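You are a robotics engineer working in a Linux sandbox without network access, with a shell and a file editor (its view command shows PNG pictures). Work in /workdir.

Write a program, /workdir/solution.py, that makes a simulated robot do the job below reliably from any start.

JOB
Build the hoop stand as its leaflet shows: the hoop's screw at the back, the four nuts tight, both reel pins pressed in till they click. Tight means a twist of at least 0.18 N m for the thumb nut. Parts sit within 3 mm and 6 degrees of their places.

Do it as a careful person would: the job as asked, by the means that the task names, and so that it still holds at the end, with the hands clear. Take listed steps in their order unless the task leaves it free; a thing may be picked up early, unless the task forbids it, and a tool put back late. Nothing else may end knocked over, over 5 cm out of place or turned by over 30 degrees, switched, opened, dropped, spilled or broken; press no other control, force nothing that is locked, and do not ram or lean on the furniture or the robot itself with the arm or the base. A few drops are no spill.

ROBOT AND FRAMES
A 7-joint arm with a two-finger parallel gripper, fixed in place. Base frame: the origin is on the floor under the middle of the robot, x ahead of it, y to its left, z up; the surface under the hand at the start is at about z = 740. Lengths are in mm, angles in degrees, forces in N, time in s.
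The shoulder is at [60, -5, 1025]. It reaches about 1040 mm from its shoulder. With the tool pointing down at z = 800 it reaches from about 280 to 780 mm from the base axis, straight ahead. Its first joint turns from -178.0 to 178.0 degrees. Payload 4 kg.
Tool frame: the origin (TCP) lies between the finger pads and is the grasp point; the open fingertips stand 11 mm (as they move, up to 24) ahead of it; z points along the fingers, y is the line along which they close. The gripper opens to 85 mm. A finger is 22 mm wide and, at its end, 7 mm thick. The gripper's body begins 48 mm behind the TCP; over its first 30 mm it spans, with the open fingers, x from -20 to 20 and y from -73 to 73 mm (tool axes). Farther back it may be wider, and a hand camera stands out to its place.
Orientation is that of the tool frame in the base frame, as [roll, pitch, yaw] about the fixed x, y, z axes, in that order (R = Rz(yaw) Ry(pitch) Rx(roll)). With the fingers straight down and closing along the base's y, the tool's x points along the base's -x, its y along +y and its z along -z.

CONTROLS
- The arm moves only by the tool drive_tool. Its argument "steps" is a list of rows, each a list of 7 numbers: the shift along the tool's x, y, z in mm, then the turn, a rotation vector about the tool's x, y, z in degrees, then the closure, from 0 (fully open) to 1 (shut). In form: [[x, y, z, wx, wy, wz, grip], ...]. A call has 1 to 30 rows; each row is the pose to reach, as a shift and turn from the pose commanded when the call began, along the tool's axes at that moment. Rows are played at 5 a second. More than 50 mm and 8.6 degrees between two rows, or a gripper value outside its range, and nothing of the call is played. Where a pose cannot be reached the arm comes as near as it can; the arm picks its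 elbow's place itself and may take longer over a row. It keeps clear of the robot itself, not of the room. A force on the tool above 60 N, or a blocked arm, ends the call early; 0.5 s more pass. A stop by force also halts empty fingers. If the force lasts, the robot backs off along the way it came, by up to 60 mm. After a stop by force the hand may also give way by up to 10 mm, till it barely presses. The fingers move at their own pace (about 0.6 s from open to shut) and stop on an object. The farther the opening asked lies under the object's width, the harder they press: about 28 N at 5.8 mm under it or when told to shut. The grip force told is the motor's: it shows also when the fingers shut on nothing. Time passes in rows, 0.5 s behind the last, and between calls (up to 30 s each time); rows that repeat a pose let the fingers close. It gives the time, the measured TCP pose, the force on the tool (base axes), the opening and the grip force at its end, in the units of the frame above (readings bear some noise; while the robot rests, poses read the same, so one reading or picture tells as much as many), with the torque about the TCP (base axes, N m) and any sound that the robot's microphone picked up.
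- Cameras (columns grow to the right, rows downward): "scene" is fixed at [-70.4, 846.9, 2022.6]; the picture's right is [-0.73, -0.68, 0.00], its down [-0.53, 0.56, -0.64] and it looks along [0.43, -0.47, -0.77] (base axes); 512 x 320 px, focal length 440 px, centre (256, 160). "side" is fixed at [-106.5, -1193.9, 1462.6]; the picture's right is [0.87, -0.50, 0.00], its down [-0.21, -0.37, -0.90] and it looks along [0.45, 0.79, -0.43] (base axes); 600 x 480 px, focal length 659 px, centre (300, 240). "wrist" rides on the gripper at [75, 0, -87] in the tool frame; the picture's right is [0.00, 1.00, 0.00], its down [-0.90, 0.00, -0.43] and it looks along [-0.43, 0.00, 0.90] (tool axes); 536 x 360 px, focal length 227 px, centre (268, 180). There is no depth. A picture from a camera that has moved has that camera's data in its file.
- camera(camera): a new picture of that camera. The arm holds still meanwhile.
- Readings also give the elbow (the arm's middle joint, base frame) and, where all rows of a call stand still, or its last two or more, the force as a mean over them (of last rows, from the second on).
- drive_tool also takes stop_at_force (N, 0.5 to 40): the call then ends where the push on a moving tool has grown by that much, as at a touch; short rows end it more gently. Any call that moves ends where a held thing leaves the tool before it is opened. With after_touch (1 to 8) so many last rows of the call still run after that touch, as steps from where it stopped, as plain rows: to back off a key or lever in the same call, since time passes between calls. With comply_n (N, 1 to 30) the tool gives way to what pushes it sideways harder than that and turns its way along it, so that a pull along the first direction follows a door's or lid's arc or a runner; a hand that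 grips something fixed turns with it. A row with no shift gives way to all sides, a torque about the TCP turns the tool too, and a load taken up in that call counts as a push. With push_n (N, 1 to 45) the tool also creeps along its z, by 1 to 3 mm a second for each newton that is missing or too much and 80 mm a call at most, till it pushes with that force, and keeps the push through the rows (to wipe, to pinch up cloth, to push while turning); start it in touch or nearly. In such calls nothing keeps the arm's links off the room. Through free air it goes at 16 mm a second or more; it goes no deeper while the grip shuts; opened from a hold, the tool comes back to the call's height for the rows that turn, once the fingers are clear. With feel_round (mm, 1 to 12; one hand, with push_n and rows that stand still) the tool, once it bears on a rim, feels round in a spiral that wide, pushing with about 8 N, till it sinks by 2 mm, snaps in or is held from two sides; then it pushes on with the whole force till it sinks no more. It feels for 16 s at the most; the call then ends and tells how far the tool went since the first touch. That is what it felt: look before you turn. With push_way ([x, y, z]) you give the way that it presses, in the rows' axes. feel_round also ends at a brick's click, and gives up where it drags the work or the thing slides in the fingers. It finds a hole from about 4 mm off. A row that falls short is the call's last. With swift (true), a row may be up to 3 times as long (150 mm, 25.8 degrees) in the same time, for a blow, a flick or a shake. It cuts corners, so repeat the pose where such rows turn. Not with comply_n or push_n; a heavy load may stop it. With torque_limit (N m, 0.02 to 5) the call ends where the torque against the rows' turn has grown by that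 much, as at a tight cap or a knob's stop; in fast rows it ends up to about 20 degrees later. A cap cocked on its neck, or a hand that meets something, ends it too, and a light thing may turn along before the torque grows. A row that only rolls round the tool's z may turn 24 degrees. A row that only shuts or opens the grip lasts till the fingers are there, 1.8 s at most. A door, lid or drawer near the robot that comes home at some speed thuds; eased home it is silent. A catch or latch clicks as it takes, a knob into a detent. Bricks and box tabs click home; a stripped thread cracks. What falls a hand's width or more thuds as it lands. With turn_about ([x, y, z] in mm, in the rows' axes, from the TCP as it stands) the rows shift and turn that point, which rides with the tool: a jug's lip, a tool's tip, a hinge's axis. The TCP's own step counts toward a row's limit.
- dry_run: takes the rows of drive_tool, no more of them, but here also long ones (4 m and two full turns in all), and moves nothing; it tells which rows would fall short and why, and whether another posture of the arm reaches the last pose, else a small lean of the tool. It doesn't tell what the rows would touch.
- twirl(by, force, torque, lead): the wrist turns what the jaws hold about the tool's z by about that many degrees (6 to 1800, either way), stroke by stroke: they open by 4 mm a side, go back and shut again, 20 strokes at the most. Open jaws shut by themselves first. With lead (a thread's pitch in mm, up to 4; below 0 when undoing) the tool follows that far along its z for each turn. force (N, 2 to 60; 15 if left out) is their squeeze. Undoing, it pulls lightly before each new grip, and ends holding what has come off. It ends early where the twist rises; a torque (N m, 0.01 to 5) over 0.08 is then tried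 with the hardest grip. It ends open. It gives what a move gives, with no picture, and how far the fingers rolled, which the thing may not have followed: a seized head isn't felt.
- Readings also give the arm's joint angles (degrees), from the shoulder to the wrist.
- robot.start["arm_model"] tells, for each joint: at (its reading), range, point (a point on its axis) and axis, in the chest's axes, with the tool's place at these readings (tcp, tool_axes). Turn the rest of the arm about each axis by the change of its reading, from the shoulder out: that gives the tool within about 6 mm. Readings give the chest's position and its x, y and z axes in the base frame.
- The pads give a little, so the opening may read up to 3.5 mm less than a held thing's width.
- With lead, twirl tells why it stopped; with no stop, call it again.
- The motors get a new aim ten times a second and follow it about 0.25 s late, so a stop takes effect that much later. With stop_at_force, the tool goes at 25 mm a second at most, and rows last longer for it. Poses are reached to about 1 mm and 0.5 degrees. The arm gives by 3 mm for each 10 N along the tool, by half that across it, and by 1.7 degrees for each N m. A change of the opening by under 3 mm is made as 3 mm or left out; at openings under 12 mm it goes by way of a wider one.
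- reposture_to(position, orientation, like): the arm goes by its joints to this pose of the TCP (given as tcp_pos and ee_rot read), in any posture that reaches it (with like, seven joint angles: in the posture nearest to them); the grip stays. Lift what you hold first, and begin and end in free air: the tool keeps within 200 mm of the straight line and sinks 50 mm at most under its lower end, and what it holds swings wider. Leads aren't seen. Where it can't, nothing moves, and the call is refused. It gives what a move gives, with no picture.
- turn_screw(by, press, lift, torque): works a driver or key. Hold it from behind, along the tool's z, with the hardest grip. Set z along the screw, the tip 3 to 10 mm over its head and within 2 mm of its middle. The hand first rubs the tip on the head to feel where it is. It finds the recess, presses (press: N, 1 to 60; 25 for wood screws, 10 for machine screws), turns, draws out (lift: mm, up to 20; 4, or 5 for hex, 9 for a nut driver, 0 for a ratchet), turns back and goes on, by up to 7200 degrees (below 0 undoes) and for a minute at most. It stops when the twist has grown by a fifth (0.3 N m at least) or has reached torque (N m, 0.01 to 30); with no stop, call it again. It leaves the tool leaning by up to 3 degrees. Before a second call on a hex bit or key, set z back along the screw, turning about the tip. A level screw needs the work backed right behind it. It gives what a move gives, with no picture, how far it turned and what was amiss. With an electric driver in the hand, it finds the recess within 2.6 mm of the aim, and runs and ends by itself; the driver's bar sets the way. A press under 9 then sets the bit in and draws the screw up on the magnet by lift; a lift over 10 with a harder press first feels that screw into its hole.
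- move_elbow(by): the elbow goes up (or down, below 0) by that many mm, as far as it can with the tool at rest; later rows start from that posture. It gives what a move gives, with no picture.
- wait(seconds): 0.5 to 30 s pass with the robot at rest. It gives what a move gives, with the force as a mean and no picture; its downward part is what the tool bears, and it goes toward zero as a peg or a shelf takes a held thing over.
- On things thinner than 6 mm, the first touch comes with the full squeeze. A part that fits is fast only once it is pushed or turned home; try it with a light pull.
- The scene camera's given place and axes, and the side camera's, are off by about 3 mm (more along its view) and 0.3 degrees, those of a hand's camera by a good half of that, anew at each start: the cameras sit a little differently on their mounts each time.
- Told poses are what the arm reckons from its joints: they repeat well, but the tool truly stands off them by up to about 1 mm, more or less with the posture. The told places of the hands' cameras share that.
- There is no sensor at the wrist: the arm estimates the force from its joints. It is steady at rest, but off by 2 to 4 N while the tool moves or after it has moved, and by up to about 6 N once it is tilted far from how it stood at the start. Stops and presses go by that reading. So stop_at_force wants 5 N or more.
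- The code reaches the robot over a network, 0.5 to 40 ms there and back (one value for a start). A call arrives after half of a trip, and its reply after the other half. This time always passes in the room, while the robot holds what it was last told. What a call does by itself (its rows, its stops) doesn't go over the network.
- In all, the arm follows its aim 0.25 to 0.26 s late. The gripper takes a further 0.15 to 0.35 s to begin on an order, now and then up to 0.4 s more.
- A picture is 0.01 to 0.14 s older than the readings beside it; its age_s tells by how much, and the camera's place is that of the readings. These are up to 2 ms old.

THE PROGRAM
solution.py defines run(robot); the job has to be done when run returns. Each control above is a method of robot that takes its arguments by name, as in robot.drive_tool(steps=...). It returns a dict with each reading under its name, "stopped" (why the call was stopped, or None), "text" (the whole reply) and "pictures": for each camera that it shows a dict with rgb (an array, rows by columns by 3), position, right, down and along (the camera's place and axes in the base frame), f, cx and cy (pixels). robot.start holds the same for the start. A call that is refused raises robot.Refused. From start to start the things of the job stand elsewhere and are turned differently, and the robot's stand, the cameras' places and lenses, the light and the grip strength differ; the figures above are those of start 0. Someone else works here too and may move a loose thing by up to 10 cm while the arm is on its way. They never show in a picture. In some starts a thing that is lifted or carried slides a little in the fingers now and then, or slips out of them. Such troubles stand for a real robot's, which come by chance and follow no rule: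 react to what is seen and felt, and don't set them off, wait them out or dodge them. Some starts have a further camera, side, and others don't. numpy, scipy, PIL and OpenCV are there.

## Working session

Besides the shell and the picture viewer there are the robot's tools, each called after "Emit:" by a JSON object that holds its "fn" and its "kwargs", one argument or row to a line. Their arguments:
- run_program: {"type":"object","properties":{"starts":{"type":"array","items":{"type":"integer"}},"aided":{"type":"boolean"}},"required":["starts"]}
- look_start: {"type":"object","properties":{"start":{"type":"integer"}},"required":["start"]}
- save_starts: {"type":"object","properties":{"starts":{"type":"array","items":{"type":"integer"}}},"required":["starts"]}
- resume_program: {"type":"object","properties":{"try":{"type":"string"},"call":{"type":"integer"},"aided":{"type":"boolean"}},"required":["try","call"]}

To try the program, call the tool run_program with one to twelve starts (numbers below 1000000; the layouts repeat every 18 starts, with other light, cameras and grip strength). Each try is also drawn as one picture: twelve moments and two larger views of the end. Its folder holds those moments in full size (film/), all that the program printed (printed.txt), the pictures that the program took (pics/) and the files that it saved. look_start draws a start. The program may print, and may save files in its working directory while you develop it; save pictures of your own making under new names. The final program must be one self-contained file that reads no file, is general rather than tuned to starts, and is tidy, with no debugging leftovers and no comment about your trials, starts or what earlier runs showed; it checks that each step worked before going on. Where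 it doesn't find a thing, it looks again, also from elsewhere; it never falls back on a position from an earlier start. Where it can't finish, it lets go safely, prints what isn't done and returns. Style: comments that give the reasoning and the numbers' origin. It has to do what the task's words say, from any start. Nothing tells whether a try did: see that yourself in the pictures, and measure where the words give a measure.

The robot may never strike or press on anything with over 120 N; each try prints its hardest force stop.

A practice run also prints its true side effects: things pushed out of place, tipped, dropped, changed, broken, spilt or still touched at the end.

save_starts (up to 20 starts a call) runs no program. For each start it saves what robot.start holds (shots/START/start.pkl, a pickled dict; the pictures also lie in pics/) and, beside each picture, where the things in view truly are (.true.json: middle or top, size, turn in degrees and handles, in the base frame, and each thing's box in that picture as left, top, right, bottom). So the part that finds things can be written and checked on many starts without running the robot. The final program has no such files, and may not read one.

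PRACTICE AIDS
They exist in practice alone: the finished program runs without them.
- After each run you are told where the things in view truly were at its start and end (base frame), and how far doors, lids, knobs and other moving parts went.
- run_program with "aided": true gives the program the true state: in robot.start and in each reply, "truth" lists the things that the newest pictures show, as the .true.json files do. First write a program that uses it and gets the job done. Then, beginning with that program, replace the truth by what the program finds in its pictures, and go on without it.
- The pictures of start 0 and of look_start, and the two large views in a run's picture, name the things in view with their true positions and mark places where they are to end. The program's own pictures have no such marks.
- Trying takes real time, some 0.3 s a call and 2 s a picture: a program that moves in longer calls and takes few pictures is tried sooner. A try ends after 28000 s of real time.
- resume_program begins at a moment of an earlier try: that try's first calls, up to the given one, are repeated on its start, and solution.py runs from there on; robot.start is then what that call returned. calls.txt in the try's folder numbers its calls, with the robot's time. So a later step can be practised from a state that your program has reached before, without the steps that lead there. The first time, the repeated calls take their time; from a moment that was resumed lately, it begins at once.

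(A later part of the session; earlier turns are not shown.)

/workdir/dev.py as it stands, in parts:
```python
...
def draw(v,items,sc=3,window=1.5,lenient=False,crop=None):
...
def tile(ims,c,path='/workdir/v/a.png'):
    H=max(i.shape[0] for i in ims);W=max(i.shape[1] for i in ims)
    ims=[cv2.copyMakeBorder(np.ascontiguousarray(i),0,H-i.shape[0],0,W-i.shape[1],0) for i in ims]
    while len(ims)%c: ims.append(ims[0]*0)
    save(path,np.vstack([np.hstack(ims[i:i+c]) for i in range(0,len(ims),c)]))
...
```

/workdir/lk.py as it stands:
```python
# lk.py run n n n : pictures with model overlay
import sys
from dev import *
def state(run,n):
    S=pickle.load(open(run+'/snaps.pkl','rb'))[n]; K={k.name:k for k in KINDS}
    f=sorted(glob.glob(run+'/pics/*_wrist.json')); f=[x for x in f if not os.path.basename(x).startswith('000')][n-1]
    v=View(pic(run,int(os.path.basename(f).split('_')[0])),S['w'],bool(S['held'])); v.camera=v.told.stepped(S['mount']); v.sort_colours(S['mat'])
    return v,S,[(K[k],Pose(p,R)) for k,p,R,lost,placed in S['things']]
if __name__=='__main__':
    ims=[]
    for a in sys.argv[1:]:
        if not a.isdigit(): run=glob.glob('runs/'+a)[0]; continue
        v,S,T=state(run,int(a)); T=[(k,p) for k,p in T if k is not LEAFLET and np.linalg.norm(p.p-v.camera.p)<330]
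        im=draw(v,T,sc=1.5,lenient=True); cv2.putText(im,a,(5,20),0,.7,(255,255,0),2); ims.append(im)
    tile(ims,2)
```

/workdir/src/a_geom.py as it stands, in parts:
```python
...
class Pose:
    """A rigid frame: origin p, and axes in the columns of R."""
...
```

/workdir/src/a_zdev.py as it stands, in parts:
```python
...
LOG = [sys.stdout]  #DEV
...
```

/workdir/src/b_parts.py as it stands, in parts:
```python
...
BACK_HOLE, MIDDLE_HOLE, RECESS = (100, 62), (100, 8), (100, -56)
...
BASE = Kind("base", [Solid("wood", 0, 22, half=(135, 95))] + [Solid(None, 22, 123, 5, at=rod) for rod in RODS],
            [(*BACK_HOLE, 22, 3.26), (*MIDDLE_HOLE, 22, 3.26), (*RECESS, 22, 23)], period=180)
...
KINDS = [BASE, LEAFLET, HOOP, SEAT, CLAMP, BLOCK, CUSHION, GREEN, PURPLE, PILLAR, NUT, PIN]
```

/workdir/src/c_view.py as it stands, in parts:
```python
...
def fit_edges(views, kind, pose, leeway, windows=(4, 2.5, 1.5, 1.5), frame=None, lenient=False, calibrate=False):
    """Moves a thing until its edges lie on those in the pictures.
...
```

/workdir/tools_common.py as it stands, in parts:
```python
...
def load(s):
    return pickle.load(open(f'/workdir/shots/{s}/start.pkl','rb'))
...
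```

```bash
cd /workdir; for s in 222 223 229; do echo == $s; grep -n -B9 -A14 'TROUBLE the part slipped' runs/028_start$s/log.txt | grep -v 'refit [a-z ]* 0\.[6-9]' | cut -d- -f2- | cut -c1-165 | grep -v 'drive 1  \|drive 2  ' | head -19; done; grep 'found' runs/028_start223/log.txt | tail -3 | cut -c1-200
```

```text
== 222
1354 grip reel pin <434.0 -420.5 751.4 y-139.9 l97.0> [391.06 -456.70 766.01] yaw 40.15 tilt 50 w 6 26 slant 47.00
1354 travel [391.06 -456.70 811.01] top 811.01
1356       . 993 move_ 0 {'by': 200} [354.3, -490.0, 807.7] [-179.8, -49.8, 39.3] F [0.8, -1.3, -1.5] w 25.90 j3,7 -13.60 128.30   
1360       . 995 drive 12 {'stop_at_force': 7} [390.9, -456.5, 764.8] [179.7, -50.1, 40.5] F [1.0, -1.1, -0.7] w 25.90 j3,7 -15.10 130.80   
1361 travel [579.17 -167.02 836.05] top 836.05
1363       . 998 drive 20  [395.8, -452.4, 824.5] [-176.3, -50.0, 36.5] F [1.1, -1.3, -2.0] w 0.00 j3,7 -14.10 125.00 stopped in row 2: the held thing left the tool;
1224:1363 TROUBLE the part slipped out of the fingers
1364 travel [371.53 -419.70 972.60] top 972.60
1368       . 1000 drive 19  [372.5, -419.1, 973.8] [-179.9, -20.2, -53.6] F [0.6, 1.3, -2.6] w 85.10 j3,7 26.50 14.00   
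1370 travel [366.00 -521.23 943.00] top 972.70
1374       . 1003 drive 20  [366.3, -521.6, 942.5] [-179.9, 0.0, 66.6] F [0.1, 1.7, -1.6] w 85.10 j3,7 -3.10 125.00   
1375 travel [309.26 -431.77 927.35] top 942.60
1378       . 1006 drive 12  [308.9, -432.0, 927.9] [180.0, 9.9, -13.3] F [0.0, 0.5, -1.8] w 85.10 j3,7 19.80 49.80   
1379 travel [470.30 -443.79 943.00] top 943.00
1384       . 1009 drive 20  [436.3, -445.9, 939.3] [178.7, -1.5, -141.0] F [-0.1, 0.4, -0.4] w 85.10 j3,7 47.70 -71.10   
1385       . 1010 drive 5  [470.1, -443.4, 943.6] [-179.9, -0.2, -173.0] F [-0.6, 0.8, -0.9] w 85.10 j3,7 53.00 -103.80   
1386 find reel pin [395.80 -452.40 0.00] 79
1386 found reel pin [0.89, 0.43, 0.59] <357.7 -490.5 751.4 y38.1 l97.0>
1388 travel [384.99 -469.06 823.04] top 943.40
== 223
733 look 56 [399.80 137.70 832.30]
733 grip thumb nut <400.2 136.5 740.0 y0.0 l0.0> [400.18 136.48 767.56] yaw 45.00 tilt 0 w 25 45 slant 0.00
736       . 487 drive 12 {'stop_at_force': 7} [400.0, 136.6, 767.6] [-180.0, 0.1, 45.0] F [1.0, 1.5, 2.4] w 45.60 j3,7 -22.70 -7.90   
738 travel [507.49 -9.41 910.60] top 910.60
739       . 489 drive 3  [400.2, 135.5, 888.3] [179.9, 0.0, 45.1] F [1.9, 0.0, -0.8] w 0.00 j3,7 -35.20 4.10 stopped in row 3: the held thing left the tool; the comm
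619:739 TROUBLE the part slipped out of the fingers
741 travel [375.17 125.52 972.60] top 972.60
742       . 491 move_ 0 {'by': 200} [400.3, 135.5, 888.3] [-180.0, 0.0, 45.1] F [0.5, 0.0, 1.4] w 84.80 j3,7 -25.80 9.80   
744       . 492 drive 6  [375.2, 125.2, 972.7] [179.8, -20.3, 21.8] F [3.5, 0.5, 0.9] w 84.80 j3,7 -24.50 3.60   
745 travel [471.88 94.15 943.00] top 972.50
749       . 495 drive 20  [471.6, 94.4, 942.8] [179.9, -0.1, 141.6] F [0.7, -1.4, 1.0] w 84.80 j3,7 -37.10 112.00   
750 travel [370.86 62.24 927.35] top 942.70
752       . 498 move_ 0 {'by': 200} [471.3, 94.5, 942.8] [-180.0, -0.1, 141.5] F [2.7, 0.0, 1.8] w 84.80 j3,7 -27.30 116.70   
754       . 499 drive 12  [371.2, 61.8, 927.3] [-180.0, 10.0, 61.8] F [-0.7, -1.7, 0.5] w 84.80 j3,7 -9.70 36.20   
755 travel [423.78 214.82 943.00] top 943.00
760       . 502 drive 20  [415.5, 170.1, 938.4] [177.8, -1.7, -55.7] F [0.3, 0.2, 0.8] w 84.80 j3,7 9.60 -80.10   
762       . 503 drive 7  [424.7, 214.8, 942.9] [-179.9, -0.1, -98.8] F [0.3, 1.2, 0.9] w 84.80 j3,7 19.80 -120.80   
763 find thumb nut [400.20 135.50 0.00] 60
763 found thumb nut [0.86, 0.69, 0.35, 0.64, 0.53, 0.47, 0.75, 0.6, 0.34] <444.4 94.4 740.0 y0.0 l0.0>
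== 229
312 look 38 [610.90 422.00 832.30]
312 grip clamp ring <644.9 365.9 740.0 y19.5 l0.0> [608.32 421.20 766.98] yaw 33.49 tilt 0 w 15.50 35.50 slant 0.00
316       . 220 drive 12 {'stop_at_force': 7} [607.2, 420.7, 766.3] [-179.9, 0.1, 33.7] F [-0.7, -0.9, -0.5] w 35.90 j3,7 -19.40 -11.00   
318 travel [596.86 139.59 910.60] top 910.60
319       . 223 drive 4  [607.7, 421.5, 904.7] [-179.8, 0.0, 33.3] F [-1.0, -0.6, 0.0] w 0.00 j3,7 -19.20 -8.60 stopped in row 4: the held thing left the tool; the c
297:319 TROUBLE the part slipped out of the fingers
321 travel [566.60 389.88 972.60] top 972.60
322       . 225 drive 4  [566.5, 389.1, 972.6] [-179.8, -20.0, 37.6] F [0.0, -1.4, 0.4] w 84.80 j3,7 -22.50 -12.30   
323 travel [579.73 327.83 927.35] top 973.10
326       . 228 drive 10  [579.7, 329.0, 926.6] [180.0, 9.8, 77.5] F [-0.1, -0.4, 0.0] w 84.80 j3,7 -25.30 32.90   
327 find clamp ring [607.70 421.50 0.00] 40
327 found clamp ring [0.89] <638.0 378.1 740.0 y18.8 l0.0>
328 travel [602.03 433.77 831.98] top 926.90
331       . 232 drive 9  [602.2, 433.8, 832.4] [179.8, 0.2, 33.0] F [-0.2, -0.8, -0.5] w 35.90 j3,7 -18.70 -11.30   
332 look 41 [602.40 433.60 831.50]
332 grip clamp ring <637.6 377.9 740.0 y18.9 l0.0> [601.62 433.54 766.98] yaw 32.95 tilt 0 w 15.50 35.50 slant 0.00
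877 found thumb nut [0.86, 0.67, 0.39, 0.65, 0.47, 0.33, 0.77, 0.6, 0.35] <444.5 94.2 740.0 y0.0 l0.0>
906 found thumb nut [0.88, 0.66, 0.41, 0.61, 0.53, 0.36, 0.78, 0.61, 0.37] <444.6 94.2 740.0 y0.0 l0.0>
936 found thumb nut [0.88, 0.69, 0.37, 0.63, 0.53, 0.38, 0.79, 0.61, 0.34] <444.7 94.1 740.0 y0.0 l0.0>
```

```bash
cd /workdir; show(){ awk "/STEP $2 /{f=1} /STEP $3 /{f=0} f" runs/028_start$1/log.txt | grep 'gauge\|slid\|probe\| grip \|refit base\|TROUBLE\|CONFIRM\|put down\|look\|pressed' | cut -c1-130 | awk '/probe/{printf "%s %s%s%s ", ($0 ~ /probe/ && !p?"\nprobes":""), $3,$4,","$5; p=1; next}{if(p)print ""; p=0; print}'; }; echo 230; show 230 6 7; echo 232; show 232 12 13 | tail -12; echo 224; show 224 3 4 | tail -6; echo 228; show 228 0 1 | tail -6
```

```text
230
309 look 36 [401.60 714.20 831.00]
309 grip clamp ring <363.8 773.8 740.0 y55.0 l0.0> [415.11 731.57 769.24] yaw 54.98 tilt 20 w 15.50 35.50 slant 20.00
321 look 37 [516.10 295.20 914.20]
321   refit base 0.68 161 [0.11 0.10 0.00] -0.22
321   gauge clamp ring firm 0.09 26 [0.26 -0.63 -0.16 -0.14 -0.23 0.07]
321   slid 0.24 59 [-7.90 0.51 0.62 0.38 7.38 -1.06]

probes 22.20[0.41,-0.28]  22.20[-0.29,0.32]  22.30[0.11,-1.08]  22.10[0.71,0.92]  22.40[-1.09,-0.28]  22.30[1.61,-0.68]  22.20[-0.29,1.12]  22.40[-0.89,-1.48]  22.30[1.41,0.22] 
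364 look 38 [518.20 295.40 913.20]
364   refit base 0.66 154 [0.09 -0.32 0.00] 0.09
364   gauge clamp ring firm 0.08 22 [-0.38 -0.30 -0.34 -0.17 -0.02 0.21]
364   slid 0.28 67 [-8.81 -0.44 0.05 0.25 3.60 -0.75]

probes 22.40[0.08,0.42]  22.40[-0.22,0.72]  22.40[0.68,-0.58]  22.60[0.18,1.12]  22.50[-1.42,-0.38]  22.60[1.08,-1.18]  22.60[0.08,2.52]  22.50[-0.62,-1.88]  22.40[1.58,0.62]  22.40[-2.02,0.42]  22.50[0.88,-2.28]  22.30[0.88,2.22]  22.50[-1.92,-1.38]  22.80[2.68,-0.18]  22.30[-2.02,1.92]  22.60[0.38,-2.48] 
433 TROUBLE the clamp ring would not go in
435 put down clamp ring <275.0 507.5 740.0 y67.0 l0.0>
440 look 39 [333.70 477.70 794.60]
440   refit base 1.00 34 [1.70 -1.25 0.00] -0.01
440   gauge clamp ring firm 0.07 20 [-0.47 0.51 -0.08 0.03 0.04 0.03]
440   slid 0.22 57 [-6.78 1.42 -1.04 0.17 7.56 -0.24]
453 look 40 [214.30 533.40 832.30]
453 grip clamp ring <271.5 496.5 740.0 y77.9 l0.0> [331.01 467.27 766.98] yaw 63.86 tilt 0 w 15.50 35.50 slant 0.00
456 look 41 [331.30 467.50 830.40]
456 grip clamp ring <270.9 496.9 740.0 y77.8 l0.0> [330.41 467.66 766.98] yaw 63.85 tilt 0 w 15.50 35.50 slant 0.00
466 look 42 [509.10 285.60 909.20]
466   refit base 0.71 202 [-1.68 1.38 0.00] 0.03
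466   gauge clamp ring firm 0.90 200 [0.16 -1.28 0.50 0.08 0.06 -0.57]
469 look 43 [507.70 287.60 909.00]
469   refit base 0.69 199 [-0.16 0.21 0.00] -0.06
469   gauge clamp ring firm 0.86 191 [0.34 -0.98 0.65 0.12 0.07 -0.65]

probes 0.53[-0.40,-0.04] 
478 look 44 [507.20 287.60 944.30]
478   refit base 0.77 231 [-0.04 -0.16 0.00] 0.02
478 CONFIRM clamp ring 0.78 278 [-0.34 -0.02 0.04 0.07 -0.22 -0.27]
232
1322   gauge reel pin firm 0.62 23 [-0.17 -0.63 0.07 -0.02 0.15 0.01]

probes 11.60[0.18,-0.19]  11.60[-0.12,0.01]  11.80[0.18,-0.99]  11.50[1.38,0.31]  11.50[-0.72,0.01]  11.50[1.08,-0.89]  11.50[-0.12,0.61]  11.50[-0.72,-0.69]  11.50[1.88,-0.19] 
1359 look 74 [606.00 -147.60 829.40]
1359   refit base 0.44 124 [0.15 0.26 0.00] 0.05
1359   gauge reel pin firm 0.66 23 [-0.25 -0.62 0.18 -0.02 0.12 0.01]

probes 11.52[0.01,0.34]  11.52[0.01,0.24]  11.32[0.41,-0.96]  11.42[0.81,0.94]  11.22[-1.29,-0.86]  11.42[1.71,-1.36]  11.22[0.21,0.94]  11.12[-0.39,-1.46]  11.32[1.91,0.24]  11.12[-1.99,0.44]  11.02[1.21,-2.06]  11.02[1.41,1.84]  11.02[-1.79,-0.86]  11.22[2.21,-0.66]  10.92[-1.19,2.14]  5.62[-0.29,-3.46] 
1444   pressed 0.62 snap
1448 look 75 [605.80 -149.60 864.20]
1448   refit base 0.49 152 [-0.48 -1.00 0.00] -0.08
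1448 CONFIRM reel pin 0.68 57 [-0.30 -1.25 -0.65 -0.01 0.50 0.00]
224
293   gauge pillar firm 0.89 55 [-0.50 -0.58 0.17 0.42 -0.58 -0.00]

probes 87.88[-0.33,-0.01]  -0.22[-0.83,-0.41] 
311 look 29 [496.80 127.40 896.20]
311   refit base 0.90 209 [-0.02 -0.04 0.00] -0.01
311 CONFIRM pillar 0.70 63 [0.30 0.16 0.59 0.14 -0.40 0.00]
228
97   gauge pillar firm 0.96 54 [0.23 0.51 -0.00 0.15 -0.02 0.00]

probes 88.99[0.77,0.15]  88.99[1.17,0.05]  88.99[1.27,0.05]  88.99[1.27,0.15]  88.99[1.27,0.05]  88.89[1.37,-0.15]  88.89[1.37,-0.15]  -0.01[1.67,-0.55] 
152 look 15 [620.90 129.70 889.20]
152   refit base 0.77 140 [0.88 -0.10 0.00] -0.17
152 CONFIRM pillar 0.90 81 [0.52 0.14 0.75 -0.13 -0.33 -0.00]
```

```bash
cd /workdir; cat > lk2.py <<'P'
from lk import *
ims=[]
for a in sys.argv[1:]:
    if not a.isdigit(): run=glob.glob('runs/'+a)[0]; continue
    v,S,T=state(run,int(a)); K={k.name:k for k in KINDS}; T=[(k,p) for k,p in T if k is BASE]
    if S['held']: T.append((K[S['held']],Pose(*S['tcp'])@Pose(*S['hold'])))
    ims.append(draw(v,T,sc=1.6,lenient=True))
tile(ims,2)
P
python lk2.py 028_start230 37 028_start232 74
```

```text
(no output)
```

View /workdir/v/a.png

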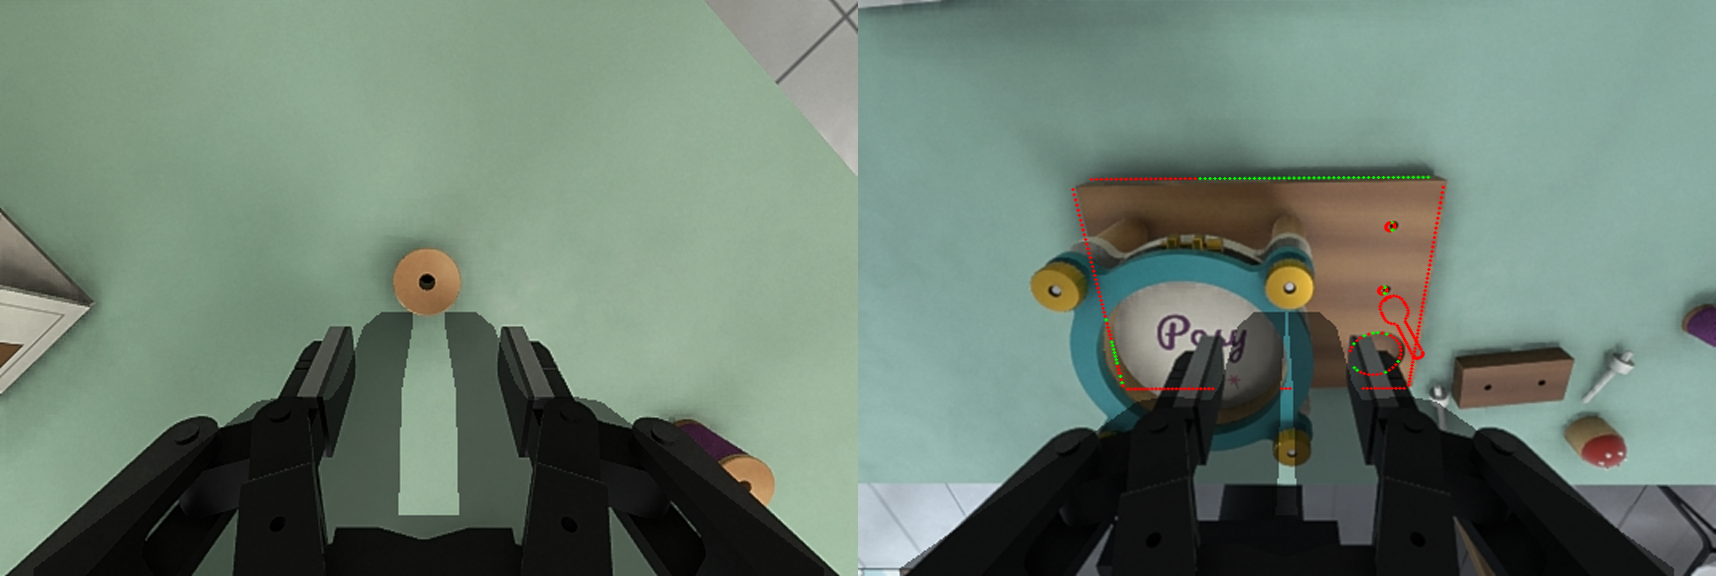

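```bash
cd /workdir; sed -i "s|f=sorted(glob.glob(run+'/pics/\*_wrist.json'))|f=sorted(glob.glob(run+'/pics/*_wrist.json'),key=lambda x:int(os.path.basename(x).split('_')[0]))|" lk.py; sed -i 's/sc=1.6/sc=1.4/' lk2.py; python lk2.py 028_start230 37 028_start232 74
```

```text
(no output)
```

View /workdir/v/a.png

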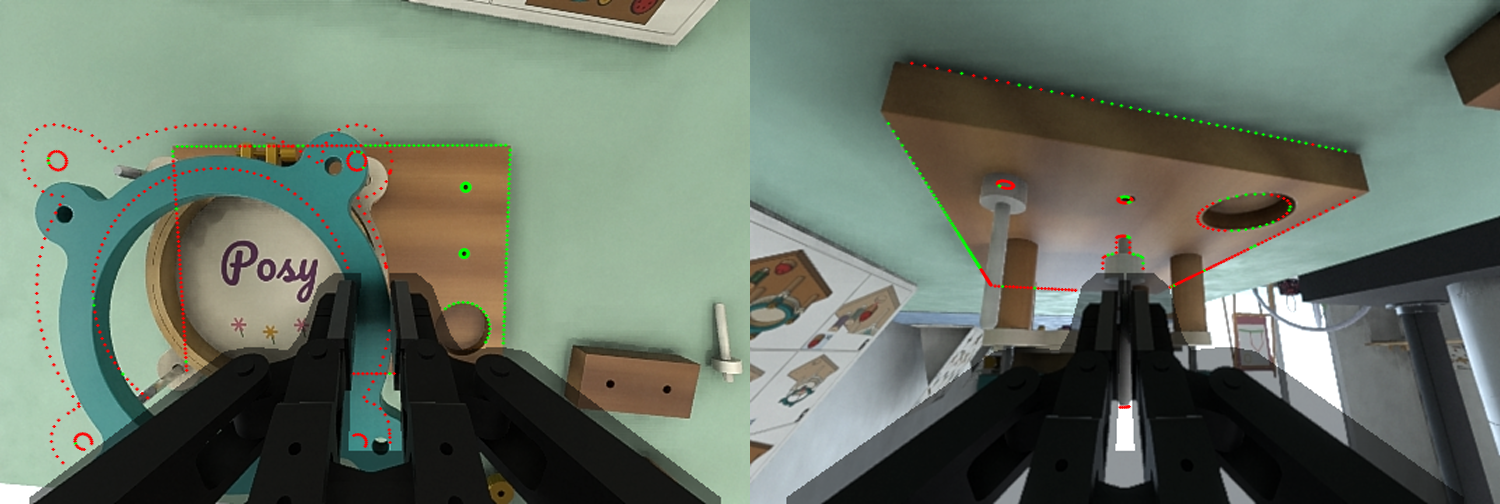

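```bash
cd /workdir; cat > pins.py <<'P'
from lk import *
import re,sys
for run in sorted(glob.glob('runs/024_*')+glob.glob('runs/028_*')+sum([glob.glob('runs/%s_*'%a) for a in sys.argv[1:]],[])):
    if not os.path.exists(run+'/snaps.pkl'): continue
    SS=pickle.load(open(run+'/snaps.pkl','rb')); step=-1; pr=[]
    for l in open(run+'/log.txt'):
        w=l.split()
        if len(w)<3: continue
        if w[1]=='STEP': step=int(w[2]); pr=[]
        if step not in (11,12): continue
        nums=lambda s:np.array([float(x) for x in re.findall(r'-?[\d.]+',s)])
        if w[1]=='look': n=int(w[2])
        if w[1]=='refit' and w[2]=='base': rb=nums(l.split('base')[1])
        if w[1]=='gauge': g=nums(l.split('firm')[1].split('slid')[0]); rb0=rb
        if w[1]=='probe': pr.append(nums(l.split('probe')[1]))
        if w[1]=='pressed':
            S=SS[n]; R=S['tcp'][1]; f=R[:2,2]/np.linalg.norm(R[:2,2]); s=np.array([-f[1],f[0]]); tilt=np.degrees(np.arccos(-R[2,2]))
            print(run[-3:],step,'tilt %d'%tilt,'n',len(pr),'first left %.1f'%pr[0][0],'end fwd %.1f side %.1f'%(pr[-1][1:]@f,pr[-1][1:]@s),'home',w[2],'base share %.2f fwd %.1f side %.1f'%(rb0[0],rb0[2:4]@f,rb0[2:4]@s),'gauge',g[[0,2,3,4,6]],'mount',S['mount'][:3])
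P
python pins.py
```

```text
Traceback (most recent call last):
  File "/workdir/pins.py", line 14, in <module>
    if w[1]=='gauge': g=nums(l.split('firm')[1].split('slid')[0]); rb0=rb
                                                                       ^^
NameError: name 'rb' is not defined. Did you mean: 're'?
```

```bash
cd /workdir; sed -i 's/step=-1; pr=\[\]/step=-1; pr=[]; rb=np.zeros(6)/' pins.py; python pins.py
```

```text
215 11 tilt 46 n 1 first left 4.5 end fwd -0.7 side -0.9 home 0.03 base share 0.43 fwd 1.2 side 0.4 gauge [ 0.49 -0.33 -0.77  0.24  0.12] mount [-0.11  1.08  1.48]
215 12 tilt 47 n 4 first left 10.5 end fwd -1.9 side -1.4 home 0.38 base share 0.41 fwd 0.6 side -0.3 gauge [ 0.46 -0.27 -0.52  0.17  0.14] mount [-0.11  1.08  1.48]
218 11 tilt 46 n 4 first left 10.1 end fwd 0.4 side -1.5 home -0.59 base share 0.40 fwd 0.5 side 0.8 gauge [ 0.57 -0.51 -0.42  0.32  0.14] mount [ 0.54 -0.93  2.35]
221 11 tilt 0 n 1 first left 4.6 end fwd 0.2 side 0.4 home -0.50 base share 0.66 fwd -1.1 side -0.0 gauge [ 0.76  0.2  -0.02  0.   -0.05] mount [ 0.94  0.08 -2.57]
221 12 tilt 46 n 6 first left 10.3 end fwd -1.0 side -0.4 home -0.50 base share 0.37 fwd 0.8 side 0.2 gauge [ 0.64 -0.22  0.39  0.1   0.09] mount [ 0.94  0.08 -2.57]
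222 11 tilt 46 n 1 first left 4.7 end fwd -0.3 side -0.6 home 0.02 base share 0.44 fwd 0.7 side -0.2 gauge [ 0.53 -1.45  0.74  1.55  0.34] mount [ 0.17  0.18 -0.  ]
222 12 tilt 46 n 2 first left 9.8 end fwd 0.7 side -0.2 home 0.03 base share 0.45 fwd 0.7 side -0.3 gauge [ 0.66 -0.93  0.5   0.91  0.26] mount [ 0.17  0.18 -0.  ]
226 11 tilt 47 n 1 first left 2.6 end fwd 0.1 side -1.1 home -0.13 base share 0.92 fwd 0.3 side -0.0 gauge [ 0.67 -0.48  0.25  0.5   0.13] mount [ 1.08  0.43 -1.2 ]
226 12 tilt 47 n 3 first left 10.6 end fwd -1.6 side 0.4 home 0.06 base share 0.49 fwd 0.9 side -0.5 gauge [ 0.46 -0.35  0.32  0.33  0.08] mount [ 1.08  0.43 -1.2 ]
227 11 tilt 47 n 3 first left 10.4 end fwd -0.8 side -0.4 home -0.31 base share 0.46 fwd 1.0 side 0.7 gauge [ 0.26 -0.07 -0.45  0.04  0.04] mount [-0.55  0.25  1.88]
227 12 tilt 47 n 6 first left 10.6 end fwd -1.5 side 0.2 home 0.47 base share 0.41 fwd 1.2 side -1.3 gauge [ 0.52 -0.5  -0.47  0.39  0.21] mount [-0.55  0.25  1.88]
229 11 tilt 0 n 1 first left 4.2 end fwd -0.3 side 0.3 home -1.58 base share 0.86 fwd -0.2 side 0.9 gauge [ 0.63 -0.39  0.24  0.02  0.1 ] mount [-0.01  0.16  3.92]
229 12 tilt 47 n 2 first left 9.8 end fwd -0.9 side -0.0 home -0.45 base share 0.71 fwd 0.4 side -1.6 gauge [ 0.68 -0.01 -0.22  0.21 -0.01] mount [-0.01  0.16  3.92]
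230 11 tilt 46 n 1 first left 2.6 end fwd -0.1 side -0.8 home -0.47 base share 0.43 fwd 0.3 side 1.0 gauge [ 0.48 -0.37 -1.29  0.33  0.06] mount [ 1.41  0.19 -0.88]
230 12 tilt 46 n 1 first left 4.7 end fwd 0.3 side -1.2 home -0.03 base share 0.47 fwd 0.1 side 0.2 gauge [ 0.63 -0.65 -0.67  0.71  0.16] mount [ 1.41  0.19 -0.88]
232 11 tilt 47 n 6 first left 11.0 end fwd -0.8 side -1.5 home 0.22 base share 0.49 fwd 1.8 side -0.7 gauge [ 0.62 -0.39 -0.07  0.23  0.16] mount [ 0.27 -3.14 -1.3 ]
232 12 tilt 46 n 25 first left 11.6 end fwd -3.3 side 1.2 home 0.62 base share 0.44 fwd 0.2 side -0.2 gauge [ 0.66 -0.25 -0.62  0.18  0.12] mount [ 0.27 -3.14 -1.3 ]
```

```bash
cd /workdir; cat > pins2.py <<'P'
from lk import *
import re,sys
LOG[0]=None; OUT=[]
for run in sorted(glob.glob('runs/024_*')+glob.glob('runs/028_*')):
    if not os.path.exists(run+'/snaps.pkl'): continue
    SS=pickle.load(open(run+'/snaps.pkl','rb')); step=-1; pr=[]
    for l in open(run+'/log.txt'):
        w=l.split()
        if len(w)<3: continue
        if w[1]=='STEP':
            step=int(w[2])
            if step==11: n0=n
        nums=lambda s:np.array([float(x) for x in re.findall(r'-?[\d.]+',s)])
        if w[1]=='look': n=int(w[2])
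        if step not in (11,12): continue
        if w[1]=='probe': pr=nums(l.split('probe')[1])
        if w[1]=='pressed':
            v,S,T=state(run,n); R=S['tcp'][1]; f=R[:2,2]/np.linalg.norm(R[:2,2]); s=np.array([-f[1],f[0]])
            if -R[2,2]>.9: continue
            base=lambda n:[Pose(p,R) for k,p,R,_,_ in SS[n]['things'] if k=='base'][0]
            H=np.r_[(BACK_HOLE,MIDDLE_HOLE)[step-11],22]; actual=base(n+1)(H)[:2]+pr[1:]
            B0=base(n0+1)  # last estimate from upright views
            row=[base(n+1),B0]+[fit_edges([v],BASE,B0,lw,(3,2,1.5)).pose for lw in ([1.5,1.5,0,0,0,1.5],[1.5,1.5,2,0,0,1.5],[.7,.7,2,.3,.3,.3],[1,1,2,.3,.3,.5])]
            row=np.array([[(P(H)[:2]-actual)@f,(P(H)[:2]-actual)@s] for P in row]); OUT.append(row); print(run[-3:],step,*row.round(1))
print('mean',*np.mean(OUT,0)); print('std ',*np.std(OUT,0))
P
python pins2.py
```

```text
215 11 [0.7 0.9] [-0.4  0.7] [0.7 0.9] [0.3 0.9] [0.1 0.9] [0.1 0.9]
215 12 [1.9 1.4] [-0.9  1.7] [0.1 2. ] [-0.2  2.1] [-0.2  2.1] [-0.2  2.1]
218 11 [-0.4  1.5] [-1.   0.8] [-0.4  1.5] [-0.2  1.6] [-0.4  1.6] [-0.3  1.6]
221 12 [1.  0.4] [-1.3  0.7] [0.2 0.7] [0.2 0.7] [0.  0.8] [0.1 0.8]
222 11 [0.3 0.6] [-1.1  0.7] [0.1 0.7] [-0.5  0.7] [-0.6  0.7] [-0.6  0.7]
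222 12 [-0.7  0.2] [-3.3  1.1] [-2.3  0.7] [-2.5  0.9] [-2.7  0.9] [-2.6  0.9]
226 11 [-0.1  1.1] [-0.5  1.4] [0.7 1.5] [1.4 1.7] [1.2 1.6] [1.6 1.6]
226 12 [ 1.6 -0.4] [0.4 0.1] [ 1.6 -0.4] [ 1.2 -0.1] [1.2 0.1] [1.2 0.1]
227 11 [0.8 0.4] [-0.1 -0.4] [0.8 0.4] [0.6 0.4] [0.5 0.4] [0.5 0.4]
227 12 [ 1.5 -0.2] [-1.1  0.2] [-0.1  0.3] [-0.2  0.4] [-0.2  0.7] [-0.2  0.7]
229 12 [0.9 0. ] [ 0.9 -0.9] [0.9 0. ] [0.8 0. ] [ 0.9 -0.1] [ 0.8 -0.1]
230 11 [0.1 0.8] [-0.7  0.3] [0.1 0.8] [-0.4  0.7] [-0.5  0.7] [-0.5  0.7]
230 12 [-0.3  1.2] [-1.   0.8] [-0.3  1.2] [-0.6  1.1] [-0.5  1.3] [-0.5  1.3]
232 11 [0.8 1.5] [0.4 1.1] [0.9 1.5] [0.2 1.5] [-0.   1.7] [-0.   1.7]
232 12 [ 3.3 -1.2] [ 0.4 -0. ] [1.6 0.2] [0.1 0.3] [0.4 0.6] [0.4 0.6]
mean [0.75 0.56] [-0.63  0.55] [0.31 0.8 ] [0.02 0.85] [-0.06  0.93] [0.   0.93]
std  [0.99 0.75] [0.96 0.65] [0.92 0.63] [0.89 0.62] [0.9 0.6] [0.93 0.6 ]
```

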